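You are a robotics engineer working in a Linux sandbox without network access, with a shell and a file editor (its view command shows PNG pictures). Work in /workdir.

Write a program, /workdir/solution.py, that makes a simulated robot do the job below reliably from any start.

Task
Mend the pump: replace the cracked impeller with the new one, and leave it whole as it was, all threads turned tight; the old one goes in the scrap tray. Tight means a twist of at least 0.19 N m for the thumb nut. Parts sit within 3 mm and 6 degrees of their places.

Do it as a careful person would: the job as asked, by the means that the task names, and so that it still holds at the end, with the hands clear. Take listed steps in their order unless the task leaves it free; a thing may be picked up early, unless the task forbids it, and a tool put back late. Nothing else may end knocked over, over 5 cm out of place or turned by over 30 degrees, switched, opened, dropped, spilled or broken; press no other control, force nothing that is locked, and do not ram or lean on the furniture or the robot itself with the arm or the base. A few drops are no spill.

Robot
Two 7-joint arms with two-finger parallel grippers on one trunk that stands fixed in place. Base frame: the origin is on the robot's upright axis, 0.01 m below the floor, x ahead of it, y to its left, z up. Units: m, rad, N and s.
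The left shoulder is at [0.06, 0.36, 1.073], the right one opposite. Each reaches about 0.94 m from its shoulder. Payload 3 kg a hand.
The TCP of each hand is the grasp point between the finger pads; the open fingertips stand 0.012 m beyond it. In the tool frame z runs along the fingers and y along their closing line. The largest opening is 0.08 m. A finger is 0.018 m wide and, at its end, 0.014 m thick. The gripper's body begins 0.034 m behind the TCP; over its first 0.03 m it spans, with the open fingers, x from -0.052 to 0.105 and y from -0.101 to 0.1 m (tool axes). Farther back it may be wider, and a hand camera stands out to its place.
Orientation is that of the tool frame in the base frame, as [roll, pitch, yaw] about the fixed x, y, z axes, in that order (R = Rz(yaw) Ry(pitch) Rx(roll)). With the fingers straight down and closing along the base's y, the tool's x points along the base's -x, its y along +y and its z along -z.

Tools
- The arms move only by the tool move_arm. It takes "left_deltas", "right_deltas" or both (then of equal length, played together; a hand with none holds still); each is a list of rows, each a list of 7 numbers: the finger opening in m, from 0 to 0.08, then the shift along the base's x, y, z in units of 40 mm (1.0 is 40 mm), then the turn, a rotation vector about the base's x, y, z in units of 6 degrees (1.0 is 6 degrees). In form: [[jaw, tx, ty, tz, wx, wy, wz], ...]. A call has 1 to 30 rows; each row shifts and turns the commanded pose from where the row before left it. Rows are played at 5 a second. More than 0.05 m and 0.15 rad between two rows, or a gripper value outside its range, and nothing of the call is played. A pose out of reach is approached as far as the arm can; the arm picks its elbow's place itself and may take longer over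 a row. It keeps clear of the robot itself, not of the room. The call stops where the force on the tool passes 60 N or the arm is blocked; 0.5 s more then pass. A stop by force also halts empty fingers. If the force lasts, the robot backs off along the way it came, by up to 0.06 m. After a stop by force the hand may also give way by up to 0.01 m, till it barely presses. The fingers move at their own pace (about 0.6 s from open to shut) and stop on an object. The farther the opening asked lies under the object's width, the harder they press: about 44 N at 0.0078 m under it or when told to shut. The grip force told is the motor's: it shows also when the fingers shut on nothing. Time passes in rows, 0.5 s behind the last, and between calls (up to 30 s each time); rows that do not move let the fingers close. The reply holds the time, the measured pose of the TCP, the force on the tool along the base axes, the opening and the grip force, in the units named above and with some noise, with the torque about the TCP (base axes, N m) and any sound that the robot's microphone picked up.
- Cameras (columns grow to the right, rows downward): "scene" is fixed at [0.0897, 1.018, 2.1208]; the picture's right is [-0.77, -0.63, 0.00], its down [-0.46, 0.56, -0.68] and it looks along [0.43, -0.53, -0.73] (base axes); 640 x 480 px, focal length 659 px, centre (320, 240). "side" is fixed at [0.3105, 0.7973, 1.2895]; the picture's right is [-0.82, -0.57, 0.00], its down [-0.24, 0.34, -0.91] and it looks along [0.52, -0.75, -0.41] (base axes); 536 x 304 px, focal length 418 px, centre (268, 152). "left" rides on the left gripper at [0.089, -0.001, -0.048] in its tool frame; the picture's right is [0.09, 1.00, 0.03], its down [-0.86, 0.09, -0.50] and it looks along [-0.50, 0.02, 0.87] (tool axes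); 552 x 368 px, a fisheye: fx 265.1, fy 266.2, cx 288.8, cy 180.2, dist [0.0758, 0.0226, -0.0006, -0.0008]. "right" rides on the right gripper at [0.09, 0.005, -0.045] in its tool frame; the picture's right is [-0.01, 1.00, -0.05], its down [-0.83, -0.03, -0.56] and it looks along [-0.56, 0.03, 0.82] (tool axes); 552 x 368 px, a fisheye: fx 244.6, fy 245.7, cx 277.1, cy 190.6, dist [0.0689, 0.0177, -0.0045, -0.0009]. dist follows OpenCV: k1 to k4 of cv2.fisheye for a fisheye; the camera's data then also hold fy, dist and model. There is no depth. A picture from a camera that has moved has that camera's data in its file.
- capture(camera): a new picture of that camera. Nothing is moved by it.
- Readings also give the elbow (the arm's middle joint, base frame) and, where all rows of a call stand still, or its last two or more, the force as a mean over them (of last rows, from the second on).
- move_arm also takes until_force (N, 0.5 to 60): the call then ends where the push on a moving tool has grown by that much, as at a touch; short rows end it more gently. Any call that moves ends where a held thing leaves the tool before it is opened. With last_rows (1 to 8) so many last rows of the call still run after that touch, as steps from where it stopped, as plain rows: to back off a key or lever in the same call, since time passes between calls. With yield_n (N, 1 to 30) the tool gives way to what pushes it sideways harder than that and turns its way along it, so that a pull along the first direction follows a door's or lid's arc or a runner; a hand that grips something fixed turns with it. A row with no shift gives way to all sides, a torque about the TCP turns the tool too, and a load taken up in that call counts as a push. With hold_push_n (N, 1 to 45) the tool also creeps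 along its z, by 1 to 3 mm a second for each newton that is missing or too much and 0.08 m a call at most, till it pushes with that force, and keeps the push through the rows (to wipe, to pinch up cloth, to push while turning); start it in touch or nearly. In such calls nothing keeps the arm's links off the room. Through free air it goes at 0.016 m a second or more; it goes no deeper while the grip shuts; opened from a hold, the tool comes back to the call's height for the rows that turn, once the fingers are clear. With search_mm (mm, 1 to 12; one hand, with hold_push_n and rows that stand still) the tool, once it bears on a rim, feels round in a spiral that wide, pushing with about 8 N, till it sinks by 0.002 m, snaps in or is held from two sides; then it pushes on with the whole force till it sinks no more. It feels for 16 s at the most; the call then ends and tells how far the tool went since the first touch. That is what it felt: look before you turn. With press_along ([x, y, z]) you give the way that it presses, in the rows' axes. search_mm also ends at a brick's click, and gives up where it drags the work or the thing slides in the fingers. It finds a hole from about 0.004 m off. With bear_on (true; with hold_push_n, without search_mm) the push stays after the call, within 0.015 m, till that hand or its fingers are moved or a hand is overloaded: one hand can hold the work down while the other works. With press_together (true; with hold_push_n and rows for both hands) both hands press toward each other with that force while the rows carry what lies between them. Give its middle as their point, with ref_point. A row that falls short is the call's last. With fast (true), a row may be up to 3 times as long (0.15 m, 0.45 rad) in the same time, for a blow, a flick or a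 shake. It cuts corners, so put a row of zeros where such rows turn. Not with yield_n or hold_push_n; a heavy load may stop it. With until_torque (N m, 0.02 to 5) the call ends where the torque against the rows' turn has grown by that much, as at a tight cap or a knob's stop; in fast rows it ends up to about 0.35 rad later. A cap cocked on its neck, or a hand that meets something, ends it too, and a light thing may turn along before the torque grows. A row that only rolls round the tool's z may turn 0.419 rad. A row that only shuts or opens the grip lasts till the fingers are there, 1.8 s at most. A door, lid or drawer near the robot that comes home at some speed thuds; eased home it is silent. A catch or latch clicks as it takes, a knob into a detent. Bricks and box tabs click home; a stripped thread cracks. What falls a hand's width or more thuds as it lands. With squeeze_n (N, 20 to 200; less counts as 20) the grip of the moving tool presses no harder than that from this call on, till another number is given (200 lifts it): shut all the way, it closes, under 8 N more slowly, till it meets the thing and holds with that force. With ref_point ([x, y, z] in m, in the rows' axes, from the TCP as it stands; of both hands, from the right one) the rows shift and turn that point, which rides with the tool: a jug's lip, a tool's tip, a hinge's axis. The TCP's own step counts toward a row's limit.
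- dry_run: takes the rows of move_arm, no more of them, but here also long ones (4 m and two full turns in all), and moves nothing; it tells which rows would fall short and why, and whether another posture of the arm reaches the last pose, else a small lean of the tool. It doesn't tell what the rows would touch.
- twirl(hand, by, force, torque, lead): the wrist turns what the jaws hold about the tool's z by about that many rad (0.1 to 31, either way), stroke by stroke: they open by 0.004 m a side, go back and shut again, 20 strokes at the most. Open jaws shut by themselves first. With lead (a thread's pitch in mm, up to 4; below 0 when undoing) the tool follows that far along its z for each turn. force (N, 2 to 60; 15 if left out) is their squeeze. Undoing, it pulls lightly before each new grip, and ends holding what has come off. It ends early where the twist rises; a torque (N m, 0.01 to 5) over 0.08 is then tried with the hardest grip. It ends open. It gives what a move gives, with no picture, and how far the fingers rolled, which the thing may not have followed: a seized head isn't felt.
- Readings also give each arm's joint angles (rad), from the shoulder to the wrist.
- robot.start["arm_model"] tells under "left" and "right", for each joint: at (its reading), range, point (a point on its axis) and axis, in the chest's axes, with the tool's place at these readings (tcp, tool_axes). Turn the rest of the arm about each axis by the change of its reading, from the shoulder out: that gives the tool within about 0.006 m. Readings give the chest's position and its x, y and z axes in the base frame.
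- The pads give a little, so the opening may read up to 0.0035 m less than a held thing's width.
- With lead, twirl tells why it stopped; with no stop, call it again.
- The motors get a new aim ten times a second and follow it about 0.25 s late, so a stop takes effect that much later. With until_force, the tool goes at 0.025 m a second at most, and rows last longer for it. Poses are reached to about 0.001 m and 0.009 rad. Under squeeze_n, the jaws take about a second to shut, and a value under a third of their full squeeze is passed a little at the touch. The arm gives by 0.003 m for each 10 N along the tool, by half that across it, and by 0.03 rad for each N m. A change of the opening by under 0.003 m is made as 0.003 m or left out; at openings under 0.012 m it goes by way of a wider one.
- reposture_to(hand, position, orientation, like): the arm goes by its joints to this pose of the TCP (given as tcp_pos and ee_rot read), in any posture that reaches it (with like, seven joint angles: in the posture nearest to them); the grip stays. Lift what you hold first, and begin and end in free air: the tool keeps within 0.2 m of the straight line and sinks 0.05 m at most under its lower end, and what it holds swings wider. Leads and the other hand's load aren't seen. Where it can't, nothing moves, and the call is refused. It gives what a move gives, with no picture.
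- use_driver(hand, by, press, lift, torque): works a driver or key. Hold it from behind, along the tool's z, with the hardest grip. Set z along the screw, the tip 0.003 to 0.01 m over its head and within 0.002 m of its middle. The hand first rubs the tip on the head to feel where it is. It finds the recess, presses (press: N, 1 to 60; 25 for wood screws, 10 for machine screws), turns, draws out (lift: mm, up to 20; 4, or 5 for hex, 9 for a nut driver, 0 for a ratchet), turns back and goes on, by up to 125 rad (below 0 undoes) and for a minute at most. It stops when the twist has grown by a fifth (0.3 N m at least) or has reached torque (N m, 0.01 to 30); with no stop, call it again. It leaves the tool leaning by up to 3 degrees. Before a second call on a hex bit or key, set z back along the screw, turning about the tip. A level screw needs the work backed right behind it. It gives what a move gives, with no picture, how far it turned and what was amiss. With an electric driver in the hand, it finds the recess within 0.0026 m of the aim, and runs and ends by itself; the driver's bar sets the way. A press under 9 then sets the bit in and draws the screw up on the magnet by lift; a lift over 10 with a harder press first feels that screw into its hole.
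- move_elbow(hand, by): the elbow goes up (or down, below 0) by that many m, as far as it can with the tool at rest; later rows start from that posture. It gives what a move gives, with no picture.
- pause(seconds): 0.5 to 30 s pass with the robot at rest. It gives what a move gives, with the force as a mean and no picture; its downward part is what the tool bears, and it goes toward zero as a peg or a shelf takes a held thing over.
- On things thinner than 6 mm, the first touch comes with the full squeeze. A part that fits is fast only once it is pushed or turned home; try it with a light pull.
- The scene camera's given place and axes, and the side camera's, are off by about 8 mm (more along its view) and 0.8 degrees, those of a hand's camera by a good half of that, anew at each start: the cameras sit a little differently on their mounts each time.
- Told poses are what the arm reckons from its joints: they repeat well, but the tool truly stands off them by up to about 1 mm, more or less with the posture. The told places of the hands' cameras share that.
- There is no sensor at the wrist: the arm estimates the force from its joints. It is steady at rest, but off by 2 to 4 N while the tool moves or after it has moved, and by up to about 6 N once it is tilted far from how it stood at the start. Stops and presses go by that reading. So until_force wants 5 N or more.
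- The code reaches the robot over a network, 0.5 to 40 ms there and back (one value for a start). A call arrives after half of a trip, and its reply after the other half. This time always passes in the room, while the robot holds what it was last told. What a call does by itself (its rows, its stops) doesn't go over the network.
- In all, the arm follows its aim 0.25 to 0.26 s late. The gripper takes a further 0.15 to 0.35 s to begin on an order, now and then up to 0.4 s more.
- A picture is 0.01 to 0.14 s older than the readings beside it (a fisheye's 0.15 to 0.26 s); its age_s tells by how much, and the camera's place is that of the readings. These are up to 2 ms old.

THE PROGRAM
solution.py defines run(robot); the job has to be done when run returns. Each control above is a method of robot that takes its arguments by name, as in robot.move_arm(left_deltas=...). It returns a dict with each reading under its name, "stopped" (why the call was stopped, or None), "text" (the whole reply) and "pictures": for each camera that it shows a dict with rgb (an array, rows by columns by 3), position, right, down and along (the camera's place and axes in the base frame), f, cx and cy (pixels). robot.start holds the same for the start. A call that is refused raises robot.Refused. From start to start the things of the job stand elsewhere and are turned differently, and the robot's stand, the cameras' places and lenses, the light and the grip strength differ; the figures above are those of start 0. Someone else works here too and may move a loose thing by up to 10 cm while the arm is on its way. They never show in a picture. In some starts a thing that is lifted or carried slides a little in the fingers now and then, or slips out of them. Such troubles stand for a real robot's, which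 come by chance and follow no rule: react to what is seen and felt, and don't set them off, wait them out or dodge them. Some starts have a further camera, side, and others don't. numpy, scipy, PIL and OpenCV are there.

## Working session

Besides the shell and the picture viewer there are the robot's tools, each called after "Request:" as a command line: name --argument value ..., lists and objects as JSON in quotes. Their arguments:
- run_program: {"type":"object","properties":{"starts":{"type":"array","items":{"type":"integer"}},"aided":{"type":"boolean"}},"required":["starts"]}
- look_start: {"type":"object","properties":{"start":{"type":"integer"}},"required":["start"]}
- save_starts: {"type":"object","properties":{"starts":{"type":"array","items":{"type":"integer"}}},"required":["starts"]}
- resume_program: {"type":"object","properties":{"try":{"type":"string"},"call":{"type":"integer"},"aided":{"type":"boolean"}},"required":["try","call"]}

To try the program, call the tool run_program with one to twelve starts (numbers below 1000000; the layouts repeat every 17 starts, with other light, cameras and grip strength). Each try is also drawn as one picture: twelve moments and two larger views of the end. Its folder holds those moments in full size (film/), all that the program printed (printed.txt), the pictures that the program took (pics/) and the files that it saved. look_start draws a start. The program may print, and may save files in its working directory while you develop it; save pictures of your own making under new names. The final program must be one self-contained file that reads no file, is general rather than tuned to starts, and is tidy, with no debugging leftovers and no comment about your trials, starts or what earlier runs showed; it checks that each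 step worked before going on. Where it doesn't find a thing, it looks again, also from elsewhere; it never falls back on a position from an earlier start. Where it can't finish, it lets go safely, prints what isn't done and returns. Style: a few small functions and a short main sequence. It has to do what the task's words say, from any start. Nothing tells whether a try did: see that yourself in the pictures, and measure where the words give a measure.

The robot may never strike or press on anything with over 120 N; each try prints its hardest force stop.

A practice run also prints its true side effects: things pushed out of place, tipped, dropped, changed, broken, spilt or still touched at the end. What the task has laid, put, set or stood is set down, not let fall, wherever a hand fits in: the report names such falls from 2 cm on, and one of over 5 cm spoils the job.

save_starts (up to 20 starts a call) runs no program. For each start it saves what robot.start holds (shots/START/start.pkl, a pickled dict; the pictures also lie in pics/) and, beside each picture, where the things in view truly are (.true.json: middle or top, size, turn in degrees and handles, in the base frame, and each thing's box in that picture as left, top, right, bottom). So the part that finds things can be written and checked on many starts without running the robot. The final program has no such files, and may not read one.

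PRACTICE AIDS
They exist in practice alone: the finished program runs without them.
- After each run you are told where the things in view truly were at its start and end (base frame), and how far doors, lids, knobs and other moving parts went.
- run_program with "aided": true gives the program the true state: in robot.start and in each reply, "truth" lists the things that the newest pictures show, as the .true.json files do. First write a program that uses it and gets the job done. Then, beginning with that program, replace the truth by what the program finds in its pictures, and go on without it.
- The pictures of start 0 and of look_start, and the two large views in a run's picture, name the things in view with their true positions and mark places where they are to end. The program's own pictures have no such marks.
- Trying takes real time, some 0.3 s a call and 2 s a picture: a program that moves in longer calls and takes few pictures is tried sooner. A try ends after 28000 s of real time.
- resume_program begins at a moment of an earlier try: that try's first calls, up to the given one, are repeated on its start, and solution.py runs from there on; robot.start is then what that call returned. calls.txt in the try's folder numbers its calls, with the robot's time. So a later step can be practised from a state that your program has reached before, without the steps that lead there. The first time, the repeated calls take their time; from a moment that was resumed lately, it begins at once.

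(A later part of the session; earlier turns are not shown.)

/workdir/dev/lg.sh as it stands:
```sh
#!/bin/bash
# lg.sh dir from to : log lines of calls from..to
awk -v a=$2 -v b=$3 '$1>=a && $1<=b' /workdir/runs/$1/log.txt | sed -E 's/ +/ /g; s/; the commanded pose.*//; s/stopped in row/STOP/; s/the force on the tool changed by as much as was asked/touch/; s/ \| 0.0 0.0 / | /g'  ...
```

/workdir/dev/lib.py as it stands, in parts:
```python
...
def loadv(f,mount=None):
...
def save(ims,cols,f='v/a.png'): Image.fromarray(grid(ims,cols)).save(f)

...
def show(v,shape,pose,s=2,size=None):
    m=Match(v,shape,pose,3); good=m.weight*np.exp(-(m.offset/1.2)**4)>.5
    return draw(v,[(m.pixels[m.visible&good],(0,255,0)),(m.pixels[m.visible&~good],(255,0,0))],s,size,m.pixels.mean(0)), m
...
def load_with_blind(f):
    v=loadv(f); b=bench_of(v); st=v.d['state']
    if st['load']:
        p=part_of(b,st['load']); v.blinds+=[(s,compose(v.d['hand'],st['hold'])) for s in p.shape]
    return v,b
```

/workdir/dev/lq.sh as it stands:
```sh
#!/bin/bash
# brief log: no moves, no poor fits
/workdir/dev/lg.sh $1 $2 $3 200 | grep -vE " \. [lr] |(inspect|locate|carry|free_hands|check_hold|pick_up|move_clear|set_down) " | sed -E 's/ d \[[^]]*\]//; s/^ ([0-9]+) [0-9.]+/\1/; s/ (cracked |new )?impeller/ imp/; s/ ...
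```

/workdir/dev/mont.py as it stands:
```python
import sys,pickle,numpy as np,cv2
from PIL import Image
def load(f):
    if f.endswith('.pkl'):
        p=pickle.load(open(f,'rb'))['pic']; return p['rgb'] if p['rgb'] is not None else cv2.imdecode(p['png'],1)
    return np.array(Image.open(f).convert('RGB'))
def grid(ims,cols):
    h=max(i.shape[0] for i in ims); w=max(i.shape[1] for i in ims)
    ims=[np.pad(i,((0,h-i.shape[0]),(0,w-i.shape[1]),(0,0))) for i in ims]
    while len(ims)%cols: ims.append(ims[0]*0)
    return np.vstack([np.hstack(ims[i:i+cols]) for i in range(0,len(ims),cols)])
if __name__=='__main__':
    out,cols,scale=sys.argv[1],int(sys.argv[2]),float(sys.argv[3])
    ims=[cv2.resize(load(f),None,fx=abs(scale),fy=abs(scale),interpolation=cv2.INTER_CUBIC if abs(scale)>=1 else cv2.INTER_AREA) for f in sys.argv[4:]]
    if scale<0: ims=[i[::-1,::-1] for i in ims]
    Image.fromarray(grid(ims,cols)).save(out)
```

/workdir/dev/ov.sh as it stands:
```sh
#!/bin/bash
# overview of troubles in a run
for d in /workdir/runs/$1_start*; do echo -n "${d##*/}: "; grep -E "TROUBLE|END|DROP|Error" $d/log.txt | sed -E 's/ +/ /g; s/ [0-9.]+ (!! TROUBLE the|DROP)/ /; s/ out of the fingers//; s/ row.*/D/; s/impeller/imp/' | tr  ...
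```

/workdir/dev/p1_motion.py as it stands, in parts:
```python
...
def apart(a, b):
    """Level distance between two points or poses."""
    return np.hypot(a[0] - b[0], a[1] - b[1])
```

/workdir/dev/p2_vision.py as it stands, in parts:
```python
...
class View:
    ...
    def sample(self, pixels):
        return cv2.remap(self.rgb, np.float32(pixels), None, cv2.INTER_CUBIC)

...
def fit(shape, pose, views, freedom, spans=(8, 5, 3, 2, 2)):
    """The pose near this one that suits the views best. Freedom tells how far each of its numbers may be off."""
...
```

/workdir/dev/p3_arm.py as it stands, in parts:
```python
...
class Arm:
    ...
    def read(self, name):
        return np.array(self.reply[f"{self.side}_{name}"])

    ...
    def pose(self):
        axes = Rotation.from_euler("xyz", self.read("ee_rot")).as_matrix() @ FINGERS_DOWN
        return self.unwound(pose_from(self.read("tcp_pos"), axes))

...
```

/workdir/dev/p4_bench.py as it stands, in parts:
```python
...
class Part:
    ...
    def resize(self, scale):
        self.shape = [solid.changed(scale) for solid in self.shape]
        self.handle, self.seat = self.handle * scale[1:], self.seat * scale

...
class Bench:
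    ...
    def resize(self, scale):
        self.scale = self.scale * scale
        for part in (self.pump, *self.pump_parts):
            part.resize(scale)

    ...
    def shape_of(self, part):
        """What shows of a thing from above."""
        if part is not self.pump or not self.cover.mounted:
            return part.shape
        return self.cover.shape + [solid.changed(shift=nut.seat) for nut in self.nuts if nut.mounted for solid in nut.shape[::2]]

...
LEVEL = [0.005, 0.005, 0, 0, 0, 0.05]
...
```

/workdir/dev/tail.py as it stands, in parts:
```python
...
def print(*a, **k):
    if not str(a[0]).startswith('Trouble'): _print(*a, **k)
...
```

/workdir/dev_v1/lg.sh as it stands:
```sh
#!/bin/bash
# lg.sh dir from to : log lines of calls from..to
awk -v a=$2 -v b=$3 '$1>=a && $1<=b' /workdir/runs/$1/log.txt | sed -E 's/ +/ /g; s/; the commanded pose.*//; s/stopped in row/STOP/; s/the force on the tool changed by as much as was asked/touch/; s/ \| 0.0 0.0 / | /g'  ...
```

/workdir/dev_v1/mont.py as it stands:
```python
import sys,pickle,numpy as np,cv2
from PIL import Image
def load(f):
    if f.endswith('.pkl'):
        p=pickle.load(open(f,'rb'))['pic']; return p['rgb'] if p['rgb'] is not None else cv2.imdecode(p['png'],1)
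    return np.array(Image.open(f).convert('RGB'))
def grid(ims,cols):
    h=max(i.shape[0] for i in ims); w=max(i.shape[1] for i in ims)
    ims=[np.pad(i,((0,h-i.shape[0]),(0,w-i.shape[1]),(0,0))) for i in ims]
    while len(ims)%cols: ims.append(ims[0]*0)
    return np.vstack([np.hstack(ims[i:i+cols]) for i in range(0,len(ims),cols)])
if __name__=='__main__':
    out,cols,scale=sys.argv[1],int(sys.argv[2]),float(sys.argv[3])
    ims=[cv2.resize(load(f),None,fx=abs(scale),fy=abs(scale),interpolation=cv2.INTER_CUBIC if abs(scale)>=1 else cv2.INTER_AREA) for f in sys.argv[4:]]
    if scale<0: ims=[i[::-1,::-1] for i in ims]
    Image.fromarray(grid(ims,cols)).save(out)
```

```bash
cd /workdir/dev; cat > pv.py <<'E'
# pv.py dir:view[:size] ... plain views
from lib import *
ims=[]
for a in sys.argv[1:]:
    d,n=a.split(':')[:2]; v=loadv(f'/workdir/runs/{d}/v{int(n):03d}.pkl'); ims.append(v.picture['rgb'][::-1,::-1])
save(ims,min(2,len(ims)),'/workdir/v/a.png')
E
python pv.py 022_start6:35 022_start6:43 022_start211:63 022_start12:60; ./lg.sh 022_start6 180 185 170; ./lq.sh 022_start6 186 226 | grep -E "TRUE|close_on|lower|grasp"; ./lq.sh 022_start12 253 294 | grep -E "TRUE|sight_part|grasp"
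```

```text
 180 453.2 fit (v42 v43) [831.3 121.5 780.2 | -67.8 -106.8 21.9] d [-0.3 -0.2 0.5] L 0.72
 180 453.2 close_on left cracked impeller [830.1 122.3 790.2 | 24.8 -17.3 -12.9]
 181 454.2 . l 2 until_f=18 [821.4 110.4 816.6] F [0.3 1.5 1.8] Tz -0.04 w 74.6 0.0 
 182 456.4 . l 16 until_f=6 [824.7 113.8 806.6] F [0.2 1.8 2.4] Tz 0.0 w 74.6 0.0 STOP 8 (left hand): touch
 183 457.6 . l 11 until_f=6 [824.7 113.9 806.8] F [0.3 1.3 2.2] Tz 0.06 w 74.6 0.1 STOP 4 (left hand): touch
 183 457.6 lower left -> 0.01938
 183 457.6 !! TROUBLE the fingers don't get round the cracked impeller
 183 457.6 free_hands 
 184 458.5 . l 1 squeeze=200 [824.5 113.3 808.0] F [ 1.1 -0.3 2. ] Tz -0.04 w 79.3 0.0 
 185 459.4 . l 2 [818.9 106.2 824.3] F [1.2 2.5 1.8] Tz 0.24 w 79.6 0.2 
193 best_grasp left imp -> [830 122 789 | 25 -17 -12]
193 best_grasp left imp -> [830 122 789 | 25 -17 -12]
196 close_on left imp [830 122 790 | 25 -17 -12]
199 lower left -> 0.0193
209 best_grasp left imp -> [830 122 789 | 25 -17 -13]
209 best_grasp left imp -> [830 122 789 | 25 -17 -13]
212 close_on left imp [830 122 790 | 25 -17 -13]
215 lower left -> 0.004918
221 TRUE drain pump [776. 220. 802.] foot 0.752 yaw -114 tilt 0
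225 best_grasp left imp -> None
225 best_grasp left imp -> None
225 best_grasp right imp -> None
257 TRUE pump cover [501. 188. 829.] foot 0.781 yaw -72 tilt 126
261 sight_part cover (v57 v58) ([538 223 843 | 0 -145 -102] 0.3649 -7.193)
265 sight_part cover (v59 v60) ([665 328 945 | 168 -33 156] 0.256 -21.32)
269 sight_part cover (v61 v62) ([546 222 849 | 15 -128 -91] 0.3724 -5.278)
273 sight_part cover (v63 v64) ([554 229 850 | 26 -110 -76] 0.4192 6.916)
275 sight_part cover (v65) ([621 250 918 | -84 105 -41] 0.2865 -17.94)
277 sight_part cover (v66) ([540 78 857 | 128 68 -38] 0.2943 -14.06)
279 sight_part cover (v67) ([518 39 896 | 123 -43 -161] 0.4034 0.5283)
283 sight_part cover (v68 v69) ([660 221 931 | 10 -150 -131] 0.391 -1.52)
287 sight_part cover (v70 v71) ([549 213 856 | 14 -43 -78] 0.3754 -6.201)
289 sight_part cover (v72) ([485 182 841 | -40 121 -71] 0.7346 52.87)
293 sight_part cover (v73 v74) ([485 183 841 | -39 119 -71] 0.6634 89.02)
293 best_grasp left cover -> None
293 best_grasp right cover -> None
```

View /workdir/v/a.png

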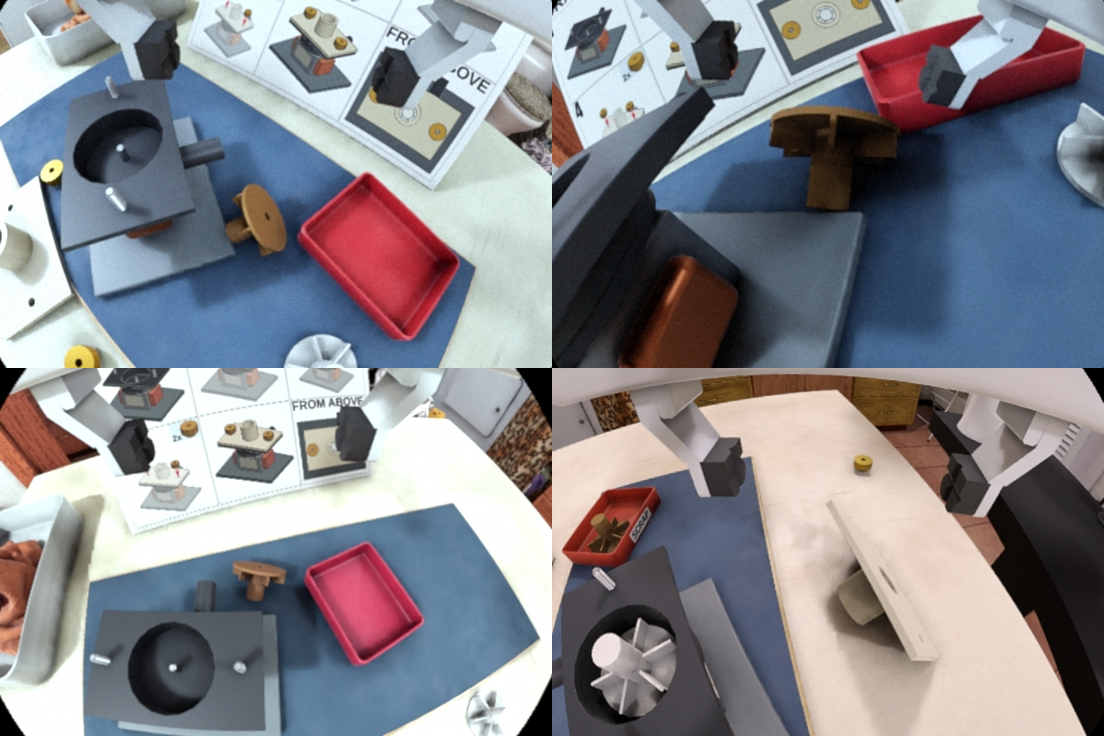

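```bash
cd /workdir; cat > dev/slips.py <<'E'
import glob,re,sys
for f in sorted(glob.glob('runs/0*_start*/log.txt')):
    if f[5:8]<(sys.argv[1] if len(sys.argv)>1 else '011'): continue
    L=open(f).read().split('\n')
    for i,l in enumerate(L):
        if 'TROUBLE' in l and 'slipped' in l and not any('DROP' in x for x in L[i-3:i]):
            mv=[x for x in L[:i] if re.search(r' \. [lr] ',x)]
            p=lambda x: re.search(r'\[(.*?)\]',x)[1]
            nxt=next((x for x in L[i:] if 'TRUE' in x and l.split()[-6] in x),'')
            print(f[5:-8],l.split()[0],' '.join(l.split()[5:-5]),'|',re.sub(r'\.\d','',p(mv[-2])),'->',re.sub(r'\.\d','',p(mv[-1])),re.search(r' \. [lr] (\d+)',mv[-1])[1],(re.search(r'row (\d+)',mv[-1]) or [0,'-'])[1],'|',re.sub(r' +',' ',nxt[nxt.find('['):]))
E
python dev/slips.py
```

```text
011_start8 72  | 715 -73 947 -> 625 -112 840 21 - | 
012_start2 137  | 584 289 855 -> 554 270 847 11 - | 
012_start2 201  | 752 88 939 -> 744 90 861 9 - | 
012_start2 229  | 625 -24 1106 -> 754 130 862 21 - | 
012_start3 248  | 571 -4 1162 -> 775 362 887 21 - | 
013_start11 112  | 717 114 848 -> 717 114 858 3 3 | 
017_start11 270 left nut | 613 312 761 -> 647 316 835 20 7 | [611. 239. 732.] foot 0.715 yaw 103.0 tilt 44
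017_start2 129 right nut | 745 113 824 -> 745 114 852 29 3 | [736. 353. 796.] foot 0.788 yaw 74.0 tilt 0
017_start5 121 right nut | 749 32 926 -> 648 87 864 21 14 | [662. 81. 812.] foot 0.804 yaw 116.0 tilt 0
017_start7 91 left nut | 683 380 769 -> 670 380 790 6 6 | [670. 381. 760.] foot 0.751 yaw 46.0 tilt 180
019_start101 143 cover | 826 255 850 -> 593 304 759 18 18 | [591. 304. 725.] foot 0.706 yaw -96.0 tilt 0
019_start107 303 right nut | 591 57 834 -> 645 42 893 18 7 | [601. 4. 803.] foot 0.795 yaw -116.0 tilt 180
019_start107 372 right nut | 538 37 833 -> 683 21 920 17 11 | [595. 19. 803.] foot 0.795 yaw 82.0 tilt 180
019_start107 395 right nut | 576 19 827 -> 544 51 867 27 23 | [778. 111. 896.] foot 0.889 yaw -161.0 tilt 0
019_start113 209 left nut | 614 264 736 -> 613 264 761 6 6 | [604. 267. 732.] foot 0.715 yaw 91.0 tilt 44
021_start0 576 right nut | 688 273 800 -> 705 270 846 19 5 | [691. 272. 769.] foot 0.761 yaw -61.0 tilt 0
021_start5 142 cover | 547 155 832 -> 543 156 893 21 5 | [525. 162. 821.] foot 0.777 yaw -101.0 tilt 125
022_start16 485 cover | 583 64 757 -> 596 73 781 22 3 | [583. 62. 725.] foot 0.706 yaw -98.0 tilt 0
022_start211 756 new impeller | 785 323 905 -> 676 92 826 24 17 | [702. 128. 770.] foot 0.751 yaw -165.0 tilt 0
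022_start211 784 new impeller | 700 126 788 -> 700 126 811 6 5 | [701. 129. 795.] foot 0.776 yaw -171.0 tilt 0
022_start223 132 cover | 798 265 893 -> 798 266 919 6 6 | [799. 266. 886.] foot 0.867 yaw -119.0 tilt 0
022_start3 331 left nut | 725 242 853 -> 752 211 916 20 8 | [748. 213. 822.] foot 0.813 yaw 29.0 tilt 0
022_start3 371 left nut | 732 256 853 -> 644 318 871 19 16 | [636. 302. 812.] foot 0.804 yaw 62.0 tilt 180
022_start3 404 left nut | 619 311 859 -> 617 294 869 9 4 | [630. 314. 817.] foot 0.802 yaw -73.0 tilt 90
022_start4 80 left nut | 736 145 902 -> 653 193 837 12 9 | [595. 189. 777.] foot 0.768 yaw 166.0 tilt 180
022_start4 603 right nut | 647 68 808 -> 661 66 851 19 4 | [647. 70. 777.] foot 0.768 yaw 33.0 tilt 0
022_start8 485 right nut | 685 -170 808 -> 685 -170 833 6 5 | [ 686. -170. 826.] foot 0.818 yaw -81.0 tilt 0
```

```bash
cd /workdir; dev/lq.sh 022_start211 560 600 | head -30; dev/ov.sh 022 | grep 211 | cut -c400-
```

```text
561 fit (v207) [643 10 743 | -0 0 7] L 0.60
563 sight_part imp (v207 v208) ([643 10 742 | -0 -0 7] 0.5981 94.8)
563 best_grasp left imp -> [643 10 777 | -7]
563 best_grasp left imp -> [643 10 777 | -7]
567 fit (v207 v208 v209) [643 9 744 | -0 0 7] L 0.43
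567 close_on left imp [643 9 778 | -7]
569 lower left -> -0.0003256
573 TRUE imp [644. 12. 785.] foot 0.767 yaw -162 tilt 0
573 fit (v210) [642 9 768 | -0 0 7] L 0.56
573 insert imp
575 TRUE imp [789. 327. 887.] foot 0.868 yaw -162 tilt 1
575 fit (v211) [788 324 870 | -0 -0 7] L 0.61
575 !! TROUBLE the pump isn't where it was
575 best_landing left imp -> (0.03293 [642 12 777 | 0 -0 -37])
577 TRUE imp [644. 14. 785.] foot 0.766 yaw 169 tilt 1
577 fit (v212) [642 12 768 | -0 -0 -21] L 0.60
579 lower left -> 0.003317
584 mount imp
586 TRUE imp [644. 14. 760.] foot 0.742 yaw 169 tilt 0
586 sight_pump (v213) ([788 323 832 | -97] 0.3265 6.935)
588 sight_pump (v214) ([789 325 832 | -97] 0.4308 34.27)
590 fit (v215) [642 12 745 | -0 -0 -21] L 0.36
592 sight_part imp (v215 v216) ([641 13 745 | 0 1 1] 0.3584 18.56)
594 fit (v217) [642 12 746 | 0 -0 1] L 0.20
596 sight_part imp (v217 v218) ([789 325 812 | -97] 0 -27.15)
598 fit (v219) [788 324 810 | -0 0 -97] L 0.00
600 sight_part imp (v219 v220) ([645 231 779 | -6 98 4] 0.3725 -3.996)
5 pump isn't where it was; 756 new imp slipped; 784 new imp slipped; 811 pump isn't where it was; 895 new imp seems to have moved; 951 pump isn't where it was;1000 pump isn't where it was;1006 pump isn't where it was;1038 pump can't be found;1068 pump can't be found;1100 pump can't be found;1134 pump can't be found;1168 pump can't be found;1173 3748.0 END cpu 1565;
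```

```bash
cd /workdir/dev; python - <<'E'
from lib import *
ims=[]
for n in (211,213,214,60):
    v,b=load_with_blind(f'/workdir/runs/022_start211/v{n:03d}.pkl')
    s=fit(b.pump.shape,b.pump.pose,[v],LEVEL)
    im,m=show(v,b.pump.shape,s.pose,1); ims.append(im)
    px=v.sample((m.pixels+3*m.inward)[None])[0][m.visible&(m.colours=='dark')]
    print(n,'L %.2f'%s.likeness,'edge %.2f'%(np.sum(m.weight*np.exp(-(m.offset/1.2)**4))/m.count),np.percentile(px.max(1),[10,50,90]))
save(ims,2,'/workdir/v/a.png')
E
```

```text
211 L 0.39 edge 0.39 [0.3061 0.3779 0.4174]
213 L 0.35 edge 0.36 [0.342  0.4186 0.4496]
214 L 0.36 edge 0.37 [0.306  0.3778 0.4025]
60 L 0.88 edge 0.89 [0.3194 0.3849 0.4197]
```

View /workdir/v/a.png

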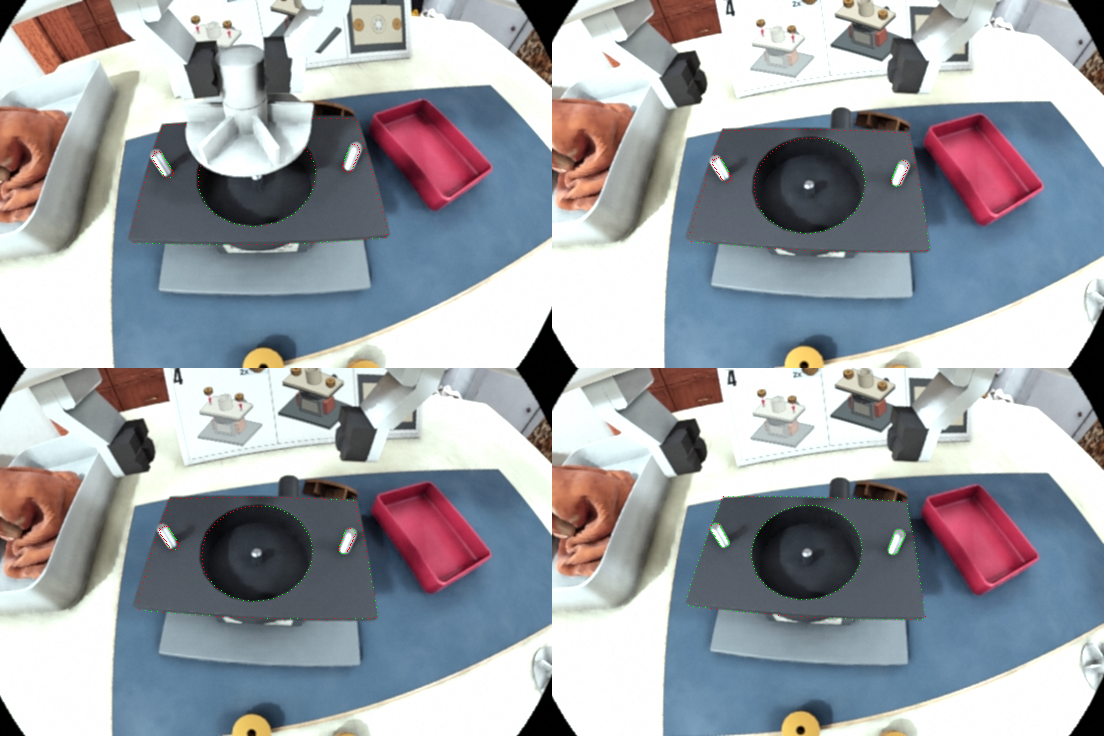

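```bash
cd /workdir/dev; python - <<'E'
from lib import *
last=None
for n in range(20,215):
    d=pickle.load(open(f'/workdir/runs/022_start211/v{n:03d}.pkl','rb')); st=d['state']
    k=(d['side'],tuple(st['scale'].round(4)),round(st['parts'][0][1][2],4),tuple(d['mount'].round(4)))
    if k!=last: print(n,d['side'],st['scale'],st['parts'][0][1],d['mount'])
    last=k
for n in (60,214):
    d=pickle.load(open(f'/workdir/runs/022_start211/v{n:03d}.pkl','rb')); print(d['pose'],{k:v for k,v in d['pic'].items() if k not in('png','rgb')},[t for t in d['truth'] if 'drain' in t['name']])
E
```

```text
20 left [1.0838 1.0838 1.0367] [ 0.7869  0.3243  0.8327  0.      0.     -1.7626] [ 0.0002 -0.0046  0.0037  0.0103  0.0002 -0.0017]
28 right [1.0838 1.0838 1.0367] [ 0.7869  0.3243  0.8327  0.      0.     -1.7626] [0. 0. 0. 0. 0. 0.]
33 right [1.0838 1.0838 1.0367] [ 0.7878  0.3246  0.8327  0.      0.     -1.767 ] [-0.006   0.0012 -0.0005  0.0033 -0.0017  0.0047]
40 left [1.0838 1.0838 1.0367] [ 0.7878  0.3246  0.8327  0.      0.     -1.767 ] [ 0.0002 -0.0046  0.0037  0.0103  0.0002 -0.0017]
104 right [1.0838 1.0838 1.0367] [ 0.7866  0.3258  0.8327  0.      0.     -1.7209] [-0.006   0.0012 -0.0005  0.0033 -0.0017  0.0047]
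106 left [1.0838 1.0838 1.0367] [ 0.7866  0.3258  0.8327  0.      0.     -1.7209] [ 0.0002 -0.0046  0.0037  0.0103  0.0002 -0.0017]
135 right [1.0838 1.0838 1.0367] [ 0.7862  0.3258  0.8327  0.      0.     -1.7207] [-0.006   0.0012 -0.0005  0.0033 -0.0017  0.0047]
136 left [1.0838 1.0838 1.0367] [ 0.7862  0.3258  0.8327  0.      0.     -1.7207] [ 0.0002 -0.0046  0.0037  0.0103  0.0002 -0.0017]
170 right [1.0838 1.0838 1.0367] [ 0.7891  0.3253  0.8327  0.      0.     -1.7106] [-0.006   0.0012 -0.0005  0.0033 -0.0017  0.0047]
181 left [1.0838 1.0838 1.0367] [ 0.7891  0.3253  0.8327  0.      0.     -1.7106] [ 0.0002 -0.0046  0.0037  0.0103  0.0002 -0.0017]
207 right [1.0838 1.0838 1.0367] [ 0.7889  0.3246  0.8327  0.      0.     -1.7098] [-0.006   0.0012 -0.0005  0.0033 -0.0017  0.0047]
209 left [1.0838 1.0838 1.0367] [ 0.7889  0.3246  0.8327  0.      0.     -1.7098] [ 0.0002 -0.0046  0.0037  0.0103  0.0002 -0.0017]
[ 0.7857  0.3256  0.9156 -0.0004  0.     -0.0476] {'position': array([0.7017, 0.3265, 0.9593]), 'right': array([ 0.093 ,  0.9957, -0.0011]), 'down': array([ 0.8497, -0.0787,  0.5212]), 'along': array([ 0.5188, -0.0493, -0.8534]), 'f': 240.4, 'cx': 280.4, 'cy': 182.5, 'fy': 241.5, 'dist': array([ 0.0542,  0.0452, -0.0009, -0.0014]), 'model': 'fisheye', 'age_s': 0.189} [{'name': 'drain pump', 'centre': [0.794, 0.325, 0.802], 'size': [0.171, 0.14, 0.102], 'yaw': -98.0, 'tilt': 0, 'foot_top_z': [0.751, 0.853]}, {'name': 'drain pump leaflet', 'centre': [1.121, 0.23, 0.874], 'size': [0.42, 0.193, 0.265], 'yaw': -82.0, 'tilt': 0, 'foot_top_z': [0.742, 1.007]}]
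[ 0.7887  0.3244  0.9161  0.0066  0.0006 -0.0556] {'position': array([0.7049, 0.3255, 0.9595]), 'right': array([0.1007, 0.9949, 0.0053]), 'down': array([ 0.8499, -0.0888,  0.5194]), 'along': array([ 0.5173, -0.0478, -0.8545]), 'f': 240.4, 'cx': 280.4, 'cy': 182.5, 'fy': 241.5, 'dist': array([ 0.0542,  0.0452, -0.0009, -0.0014]), 'model': 'fisheye', 'age_s': 0.18} [{'name': 'drain pump', 'centre': [0.794, 0.325, 0.802], 'size': [0.171, 0.14, 0.102], 'yaw': -98.0, 'tilt': 0, 'foot_top_z': [0.751, 0.853]}, {'name': 'drain pump leaflet', 'centre': [1.121, 0.23, 0.874], 'size': [0.42, 0.193, 0.265], 'yaw': -82.0, 'tilt': 0, 'foot_top_z': [0.742, 1.007]}]
```

```bash
cd /workdir/dev; python - <<'E'
from lib import *
d='/workdir/runs/022_start211'
ns=[int(re.search(r'\(v(\d+)',l)[1]) for l in open(d+'/log.txt') if 'sight_pump' in l]
for n in sorted(set(ns))[7:][:34:2]+[211,213,214]:
    v,b=load_with_blind(f'{d}/v{n:03d}.pkl')
    s=fit(b.shape_of(b.pump),b.pump.pose,[v],[.005,.005,.005,.03,.03,.05]); s0=fit(b.shape_of(b.pump),b.pump.pose,[v],LEVEL)
    print(n,v.side,'L0 %.2f L %.2f'%(s0.likeness,s.likeness),(s.pose[:3]*1e3).round(1),np.degrees(s.pose[3:]).round(1),np.degrees(v.d['hand'][3:]).round(1))
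E
head -c 600 /workdir/runs/022_start211/calls.txt; ls /workdir/runs/022_start211/pics | head -3; cat /workdir/runs/022_start211/pics/$(ls /workdir/runs/022_start211/pics | grep json | head -1) | head -c 600
```

```text
28 right L0 0.78 L 0.79 [792.7 325.4 833.8] [  -0.3    0.5 -101.5] [-0.2  0.2 47.9]
30 right L0 0.69 L 0.67 [793.  326.1 833.2] [  -0.3    0.3 -101.7] [-0.1  0.1 50.2]
32 right L0 0.79 L 0.80 [789.1 329.  833.4] [   0.    -0.  -101.4] [ 0.  -0.2 91.3]
60 left L0 0.88 L 0.88 [786.8 325.9 832.3] [  0.1   0.1 -98.5] [-0.   0.  -2.7]
69 left L0 0.86 L 0.89 [786.6 325.7 832. ] [  0.    0.1 -98.6] [-0.  -0.1 -2.6]
76 left L0 0.88 L 0.89 [786.7 326.  832.2] [  0.1   0.  -98.6] [ 0.  -0.  -2.6]
107 left L0 0.87 L 0.88 [786.5 325.7 832.1] [  0.1   0.1 -98.5] [ 0.1  0.2 -2.5]
139 left L0 0.31 L 0.89 [787.6 324.6 836. ] [ -0.   -0.1 -98.6] [-0.1 -0.2 -2.3]
141 left L0 0.37 L 0.88 [787.4 324.6 835.8] [ -0.   -0.1 -98.6] [ 0.1 -0.1 -2. ]
143 left L0 0.73 L 0.72 [788.5 327.6 833.3] [ -0.2   0.1 -98.1] [ -0.   -0.2 -10.8]
182 left L0 0.34 L 0.90 [787.5 324.1 836. ] [ -0.   -0.1 -98.6] [ 0.1  0.2 -1.6]
213 left L0 0.35 L 0.89 [787.6 323.9 835.7] [ -0.1  -0.1 -98.6] [ 0.4  0.  -3.2]
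245 left L0 0.37 L 0.90 [787.4 323.8 835.7] [ -0.   -0.1 -98.6] [ 0.4 -0.2 -2.5]
247 left L0 0.75 L 0.76 [788.3 324.3 832.6] [  0.4   0.1 -97.8] [ 0.1 -0.1  0.1]
249 left L0 0.36 L 0.88 [787.4 324.  835.8] [ -0.1  -0.1 -98.6] [ 0.2 -0.1 -2.6]
251 left L0 0.39 L 0.89 [787.2 324.1 835.5] [ -0.   -0.1 -98.6] [ 0.3 -0.2 -2.2]
253 left L0 0.85 L 0.86 [786.9 324.4 833. ] [  0.2  -0.4 -98.3] [  0.2  -0.5 -51.2]
211 left L0 0.39 L 0.88 [787.5 323.9 835.6] [ -0.1  -0.1 -98.6] [ 1.  -0.2 -6.8]
213 left L0 0.35 L 0.89 [787.6 323.9 835.7] [ -0.1  -0.1 -98.6] [ 0.4  0.  -3.2]
214 left L0 0.36 L 0.89 [787.5 324.2 835.7] [ -0.1  -0.1 -98.6] [ 0.4  0.  -3.2]
1 2.5 s move_arm
2 5.8 s move_arm
3 5.8 s capture
4 9.2 s move_arm
5 12.5 s move_arm
6 12.5 s capture
7 22.9 s move_arm
8 22.9 s capture
9 26.7 s move_arm
10 26.7 s capture
11 30.8 s move_arm
12 30.8 s capture
13 34.6 s move_arm
14 34.6 s capture
15 38.1 s move_arm
16 38.1 s capture
17 44.6 s move_arm
18 47.8 s move_arm
19 49.0 s move_arm
20 49.9 s move_arm
21 52.8 s move_arm
22 52.8 s capture
23 61.4 s move_arm
24 61.4 s capture
25 64.6 s move_arm
26 64.6 s capture
27 79.7 s move_arm
28 79.7 s capture
29 83.4 s move_arm
30 83.4 s capture
31 99.0 s move_arm
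32 99.0 s capture
33 109.1 s move_ar000_left.json
000_left.png
000_right.json
{"position": [0.2738, 0.3662, 1.1382], "right": [0.0463, 0.9989, -0.0002], "down": [0.8544, -0.0395, 0.518], "along": [0.5174, -0.0242, -0.8553], "f": 240.4, "cx": 280.4, "cy": 182.5, "fy": 241.5, "dist": [0.0542, 0.0452, -0.0009, -0.0014], "model": "fisheye", "age_s": 0.181}
```

```bash
cd /workdir/dev; grep -nE "\bv(107|139)\b" ../runs/022_start211/log.txt | cut -c1-60; ./lg.sh 022_start211 338 425 150 | grep -vE "fit |sight_part|locate|inspect" | cut -c1-130 | sed -E 's/ Tz [-0-9.]+//; s/([0-9])\.[0-9]([] ])/\1\2/g' | grep -E "STOP|TROUBLE|reach|lower|DROP|TRUE|until" ; python -c "
from PIL import Image
im=Image.open('/workdir/runs/022_start211/film.png'); print(im.size); w,h=im.size; im.crop((0,0,w,int(h*0.6))).resize((w*2//3,int(h*0.4))).save('/workdir/v/a.png')"
```

```text
554: 341 1117.9     sight_pump (v107)  ([786.2 325.8 832.7 |
648: 417 1402.6     sight_pump (v139)  ([788.8 324.1 832.7 |
 401 1377 . l 6 until_f=18 [652 7 805] F [ 1 -0 2] w 34 0 
 403 1378 . l 2 until_f=18 [651 6 809] F [2 0 0. ] w 34 0 
 404 1382 . l 17 until_f=6 [650 5 778] F [1 1 3. ] w 34 0 
 404 1382 lower left -> -0.0003563
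 405 1383 . l 2 until_f=18 [650 5 779] F [1 1 3. ] w 34 0 
 408 1386 TRUE new impeller [652. 6. 786.] foot 0.767 yaw -162 tilt 0
 408 1386 DROP row 0 of 24
 409 1391 !! TROUBLE the new impeller slipped out of the fingers
 415 1400 TRUE new impeller [644. 11. 760.] foot 0.742 yaw -162 tilt 0
(1280, 1000)
```

View /workdir/v/a.png

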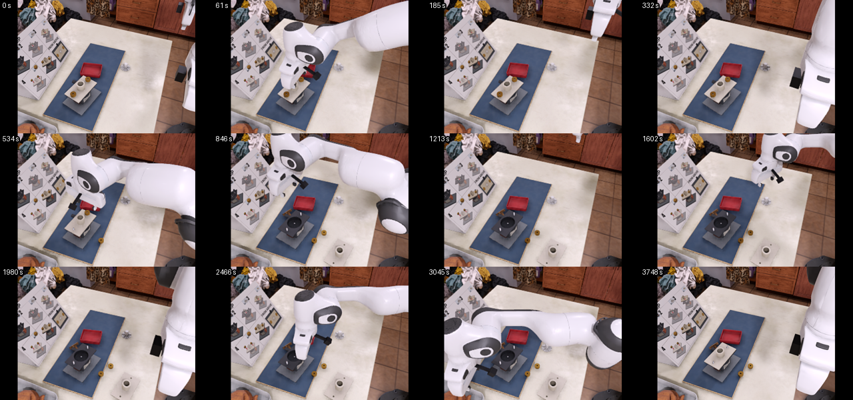

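```bash
cd /workdir/dev; cat > drift.py <<'E'
from lib import *
for d in sorted(glob.glob(f'/workdir/runs/{sys.argv[1]}_start*')):
    out=[]
    for f in sorted(glob.glob(d+'/v*.pkl'))[12:]:
        dd=pickle.load(open(f,'rb')); st=dd['state']
        if dd['side']!=st.get('first',dd['side']) or apart(dd['pose'],st['parts'][0][1])>.06 or st['load']: continue
        v,b=load_with_blind(f)
        s=fit(b.shape_of(b.pump),b.pump.pose,[v],[.005,.005,.005,0,0,.05])
        if s.likeness>.6: out.append('%.1f'%((s.pose[2]-b.pump.pose[2])*1e3))
    print(d[-12:],' '.join(out[::max(1,len(out)//14)]))
E
python drift.py 019; python drift.py 022
```

```text
019_start101 0.1 0.2 -0.2 0.3 -0.2 -0.1 -0.2 0.2 -0.0 0.1 0.0 -0.2 0.1
019_start103 0.0 0.3 -0.1 -0.1 0.3 0.6 -0.0 0.1
019_start106 0.0 0.4 -0.5 0.2 0.4 0.1 0.1 0.1 -0.2 -0.0 -0.1 0.1
019_start107 -0.3 0.6 -0.0 -0.1 -0.0 -0.3 -0.1 -0.2 0.2 -0.2 -0.5 -0.2
019_start109 -0.1 -0.2 -0.7 -0.7 -0.5 -0.1 -0.2 -0.2 -0.1
019_start111 -0.2 -0.1 0.0 -0.0 -0.4 -0.3 -0.0 -0.3 0.3 -0.2 -0.2 -0.2
019_start112 -0.0 -0.2 -0.2 0.2 -0.1 0.0 0.0 -0.1 -0.3 -0.3 -0.2 -0.0
019_start113 -0.0 0.3 -0.1 0.1 0.3 0.4 0.3 0.2 0.3
019_start114 -0.1 -0.1 0.1 0.0 -0.1 0.0 0.0 0.1 -0.1
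019_start115 -0.1 -0.2 -0.2 -0.1 0.1 0.1 0.2 0.0
019_start116 0.1 0.3 0.1 -0.1 0.0 0.0 0.1 0.3 0.1 -0.1 -0.2 -0.1
019_start117 -0.3 0.8 -0.2 0.2 -0.9 -0.8 -0.9 -0.7 -0.1 0.7 -0.2 -0.4
s/022_start1 0.1 0.4 0.1 -0.4 0.3 0.1 -0.1 -0.0 -0.2 -0.2 0.0 -0.3 0.2 -0.1 -0.2 0.4 0.2 0.2 -0.1 -0.3 0.0
/022_start12 -0.1 -0.1 -0.2 -0.3 -0.4 -0.4 -0.5 -0.3 -0.5 -0.2 -0.2 -0.2 -0.1 -0.1 -0.0 -0.3 -0.2
/022_start13 0.2 -0.3 0.1 0.3 0.0 -0.1 0.2 -0.1 -0.0 -0.0 0.1 0.2 0.3 0.2 -0.5 -0.1 0.3 0.2 -0.2 0.2
/022_start14 0.1 0.0 0.4 -0.3 0.1 -0.0 0.2 -0.0 0.1 -0.2 0.1 0.2 -0.2 0.0 0.2 0.0
/022_start16 -0.0 -0.1 0.3 0.3 0.1 0.4 -0.2 -0.6 -0.7 -0.4 -0.7 -0.5 -0.7 -0.9 -0.7
022_start211 -0.6 -0.7 3.4 2.9 2.8 3.1 2.9 3.0 3.0 3.6 3.5 3.7 3.6 3.4 3.7
022_start223 -0.2 0.2 -0.0 -0.3
022_start240 -0.1 0.2 0.1 -0.1 -0.3 -0.0 -0.0 -0.6 -0.0 -0.3 0.3 0.4 0.5 0.5 0.6 -0.1 0.2
s/022_start3 0.1 0.0 -0.0 0.1 0.1 -0.1 -0.0 -0.5 -0.1 -0.1 0.3 -0.1 0.0 0.2 0.4 0.4 0.1 0.2
s/022_start4 -0.2 0.4 -0.1 0.1 0.1 -0.1 0.0 0.1 -0.2 0.2 0.2 -0.3 -0.4 -0.1
s/022_start6 0.1 -0.2 -0.1 -0.1 -0.2 -0.2 -0.1 -0.5 -0.5 0.0 -0.2 -0.2 -0.1 -0.2 0.1 -0.1 -0.0 -0.4 -0.5 0.2
s/022_start8 -0.5 -0.2 -0.0 -0.3 -0.3 -0.1 0.0 0.1 -0.1 0.8 -0.2 0.0 -0.0 0.0 -0.1 -0.1 0.0 0.1 -0.4 -0.5 -0.0
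```

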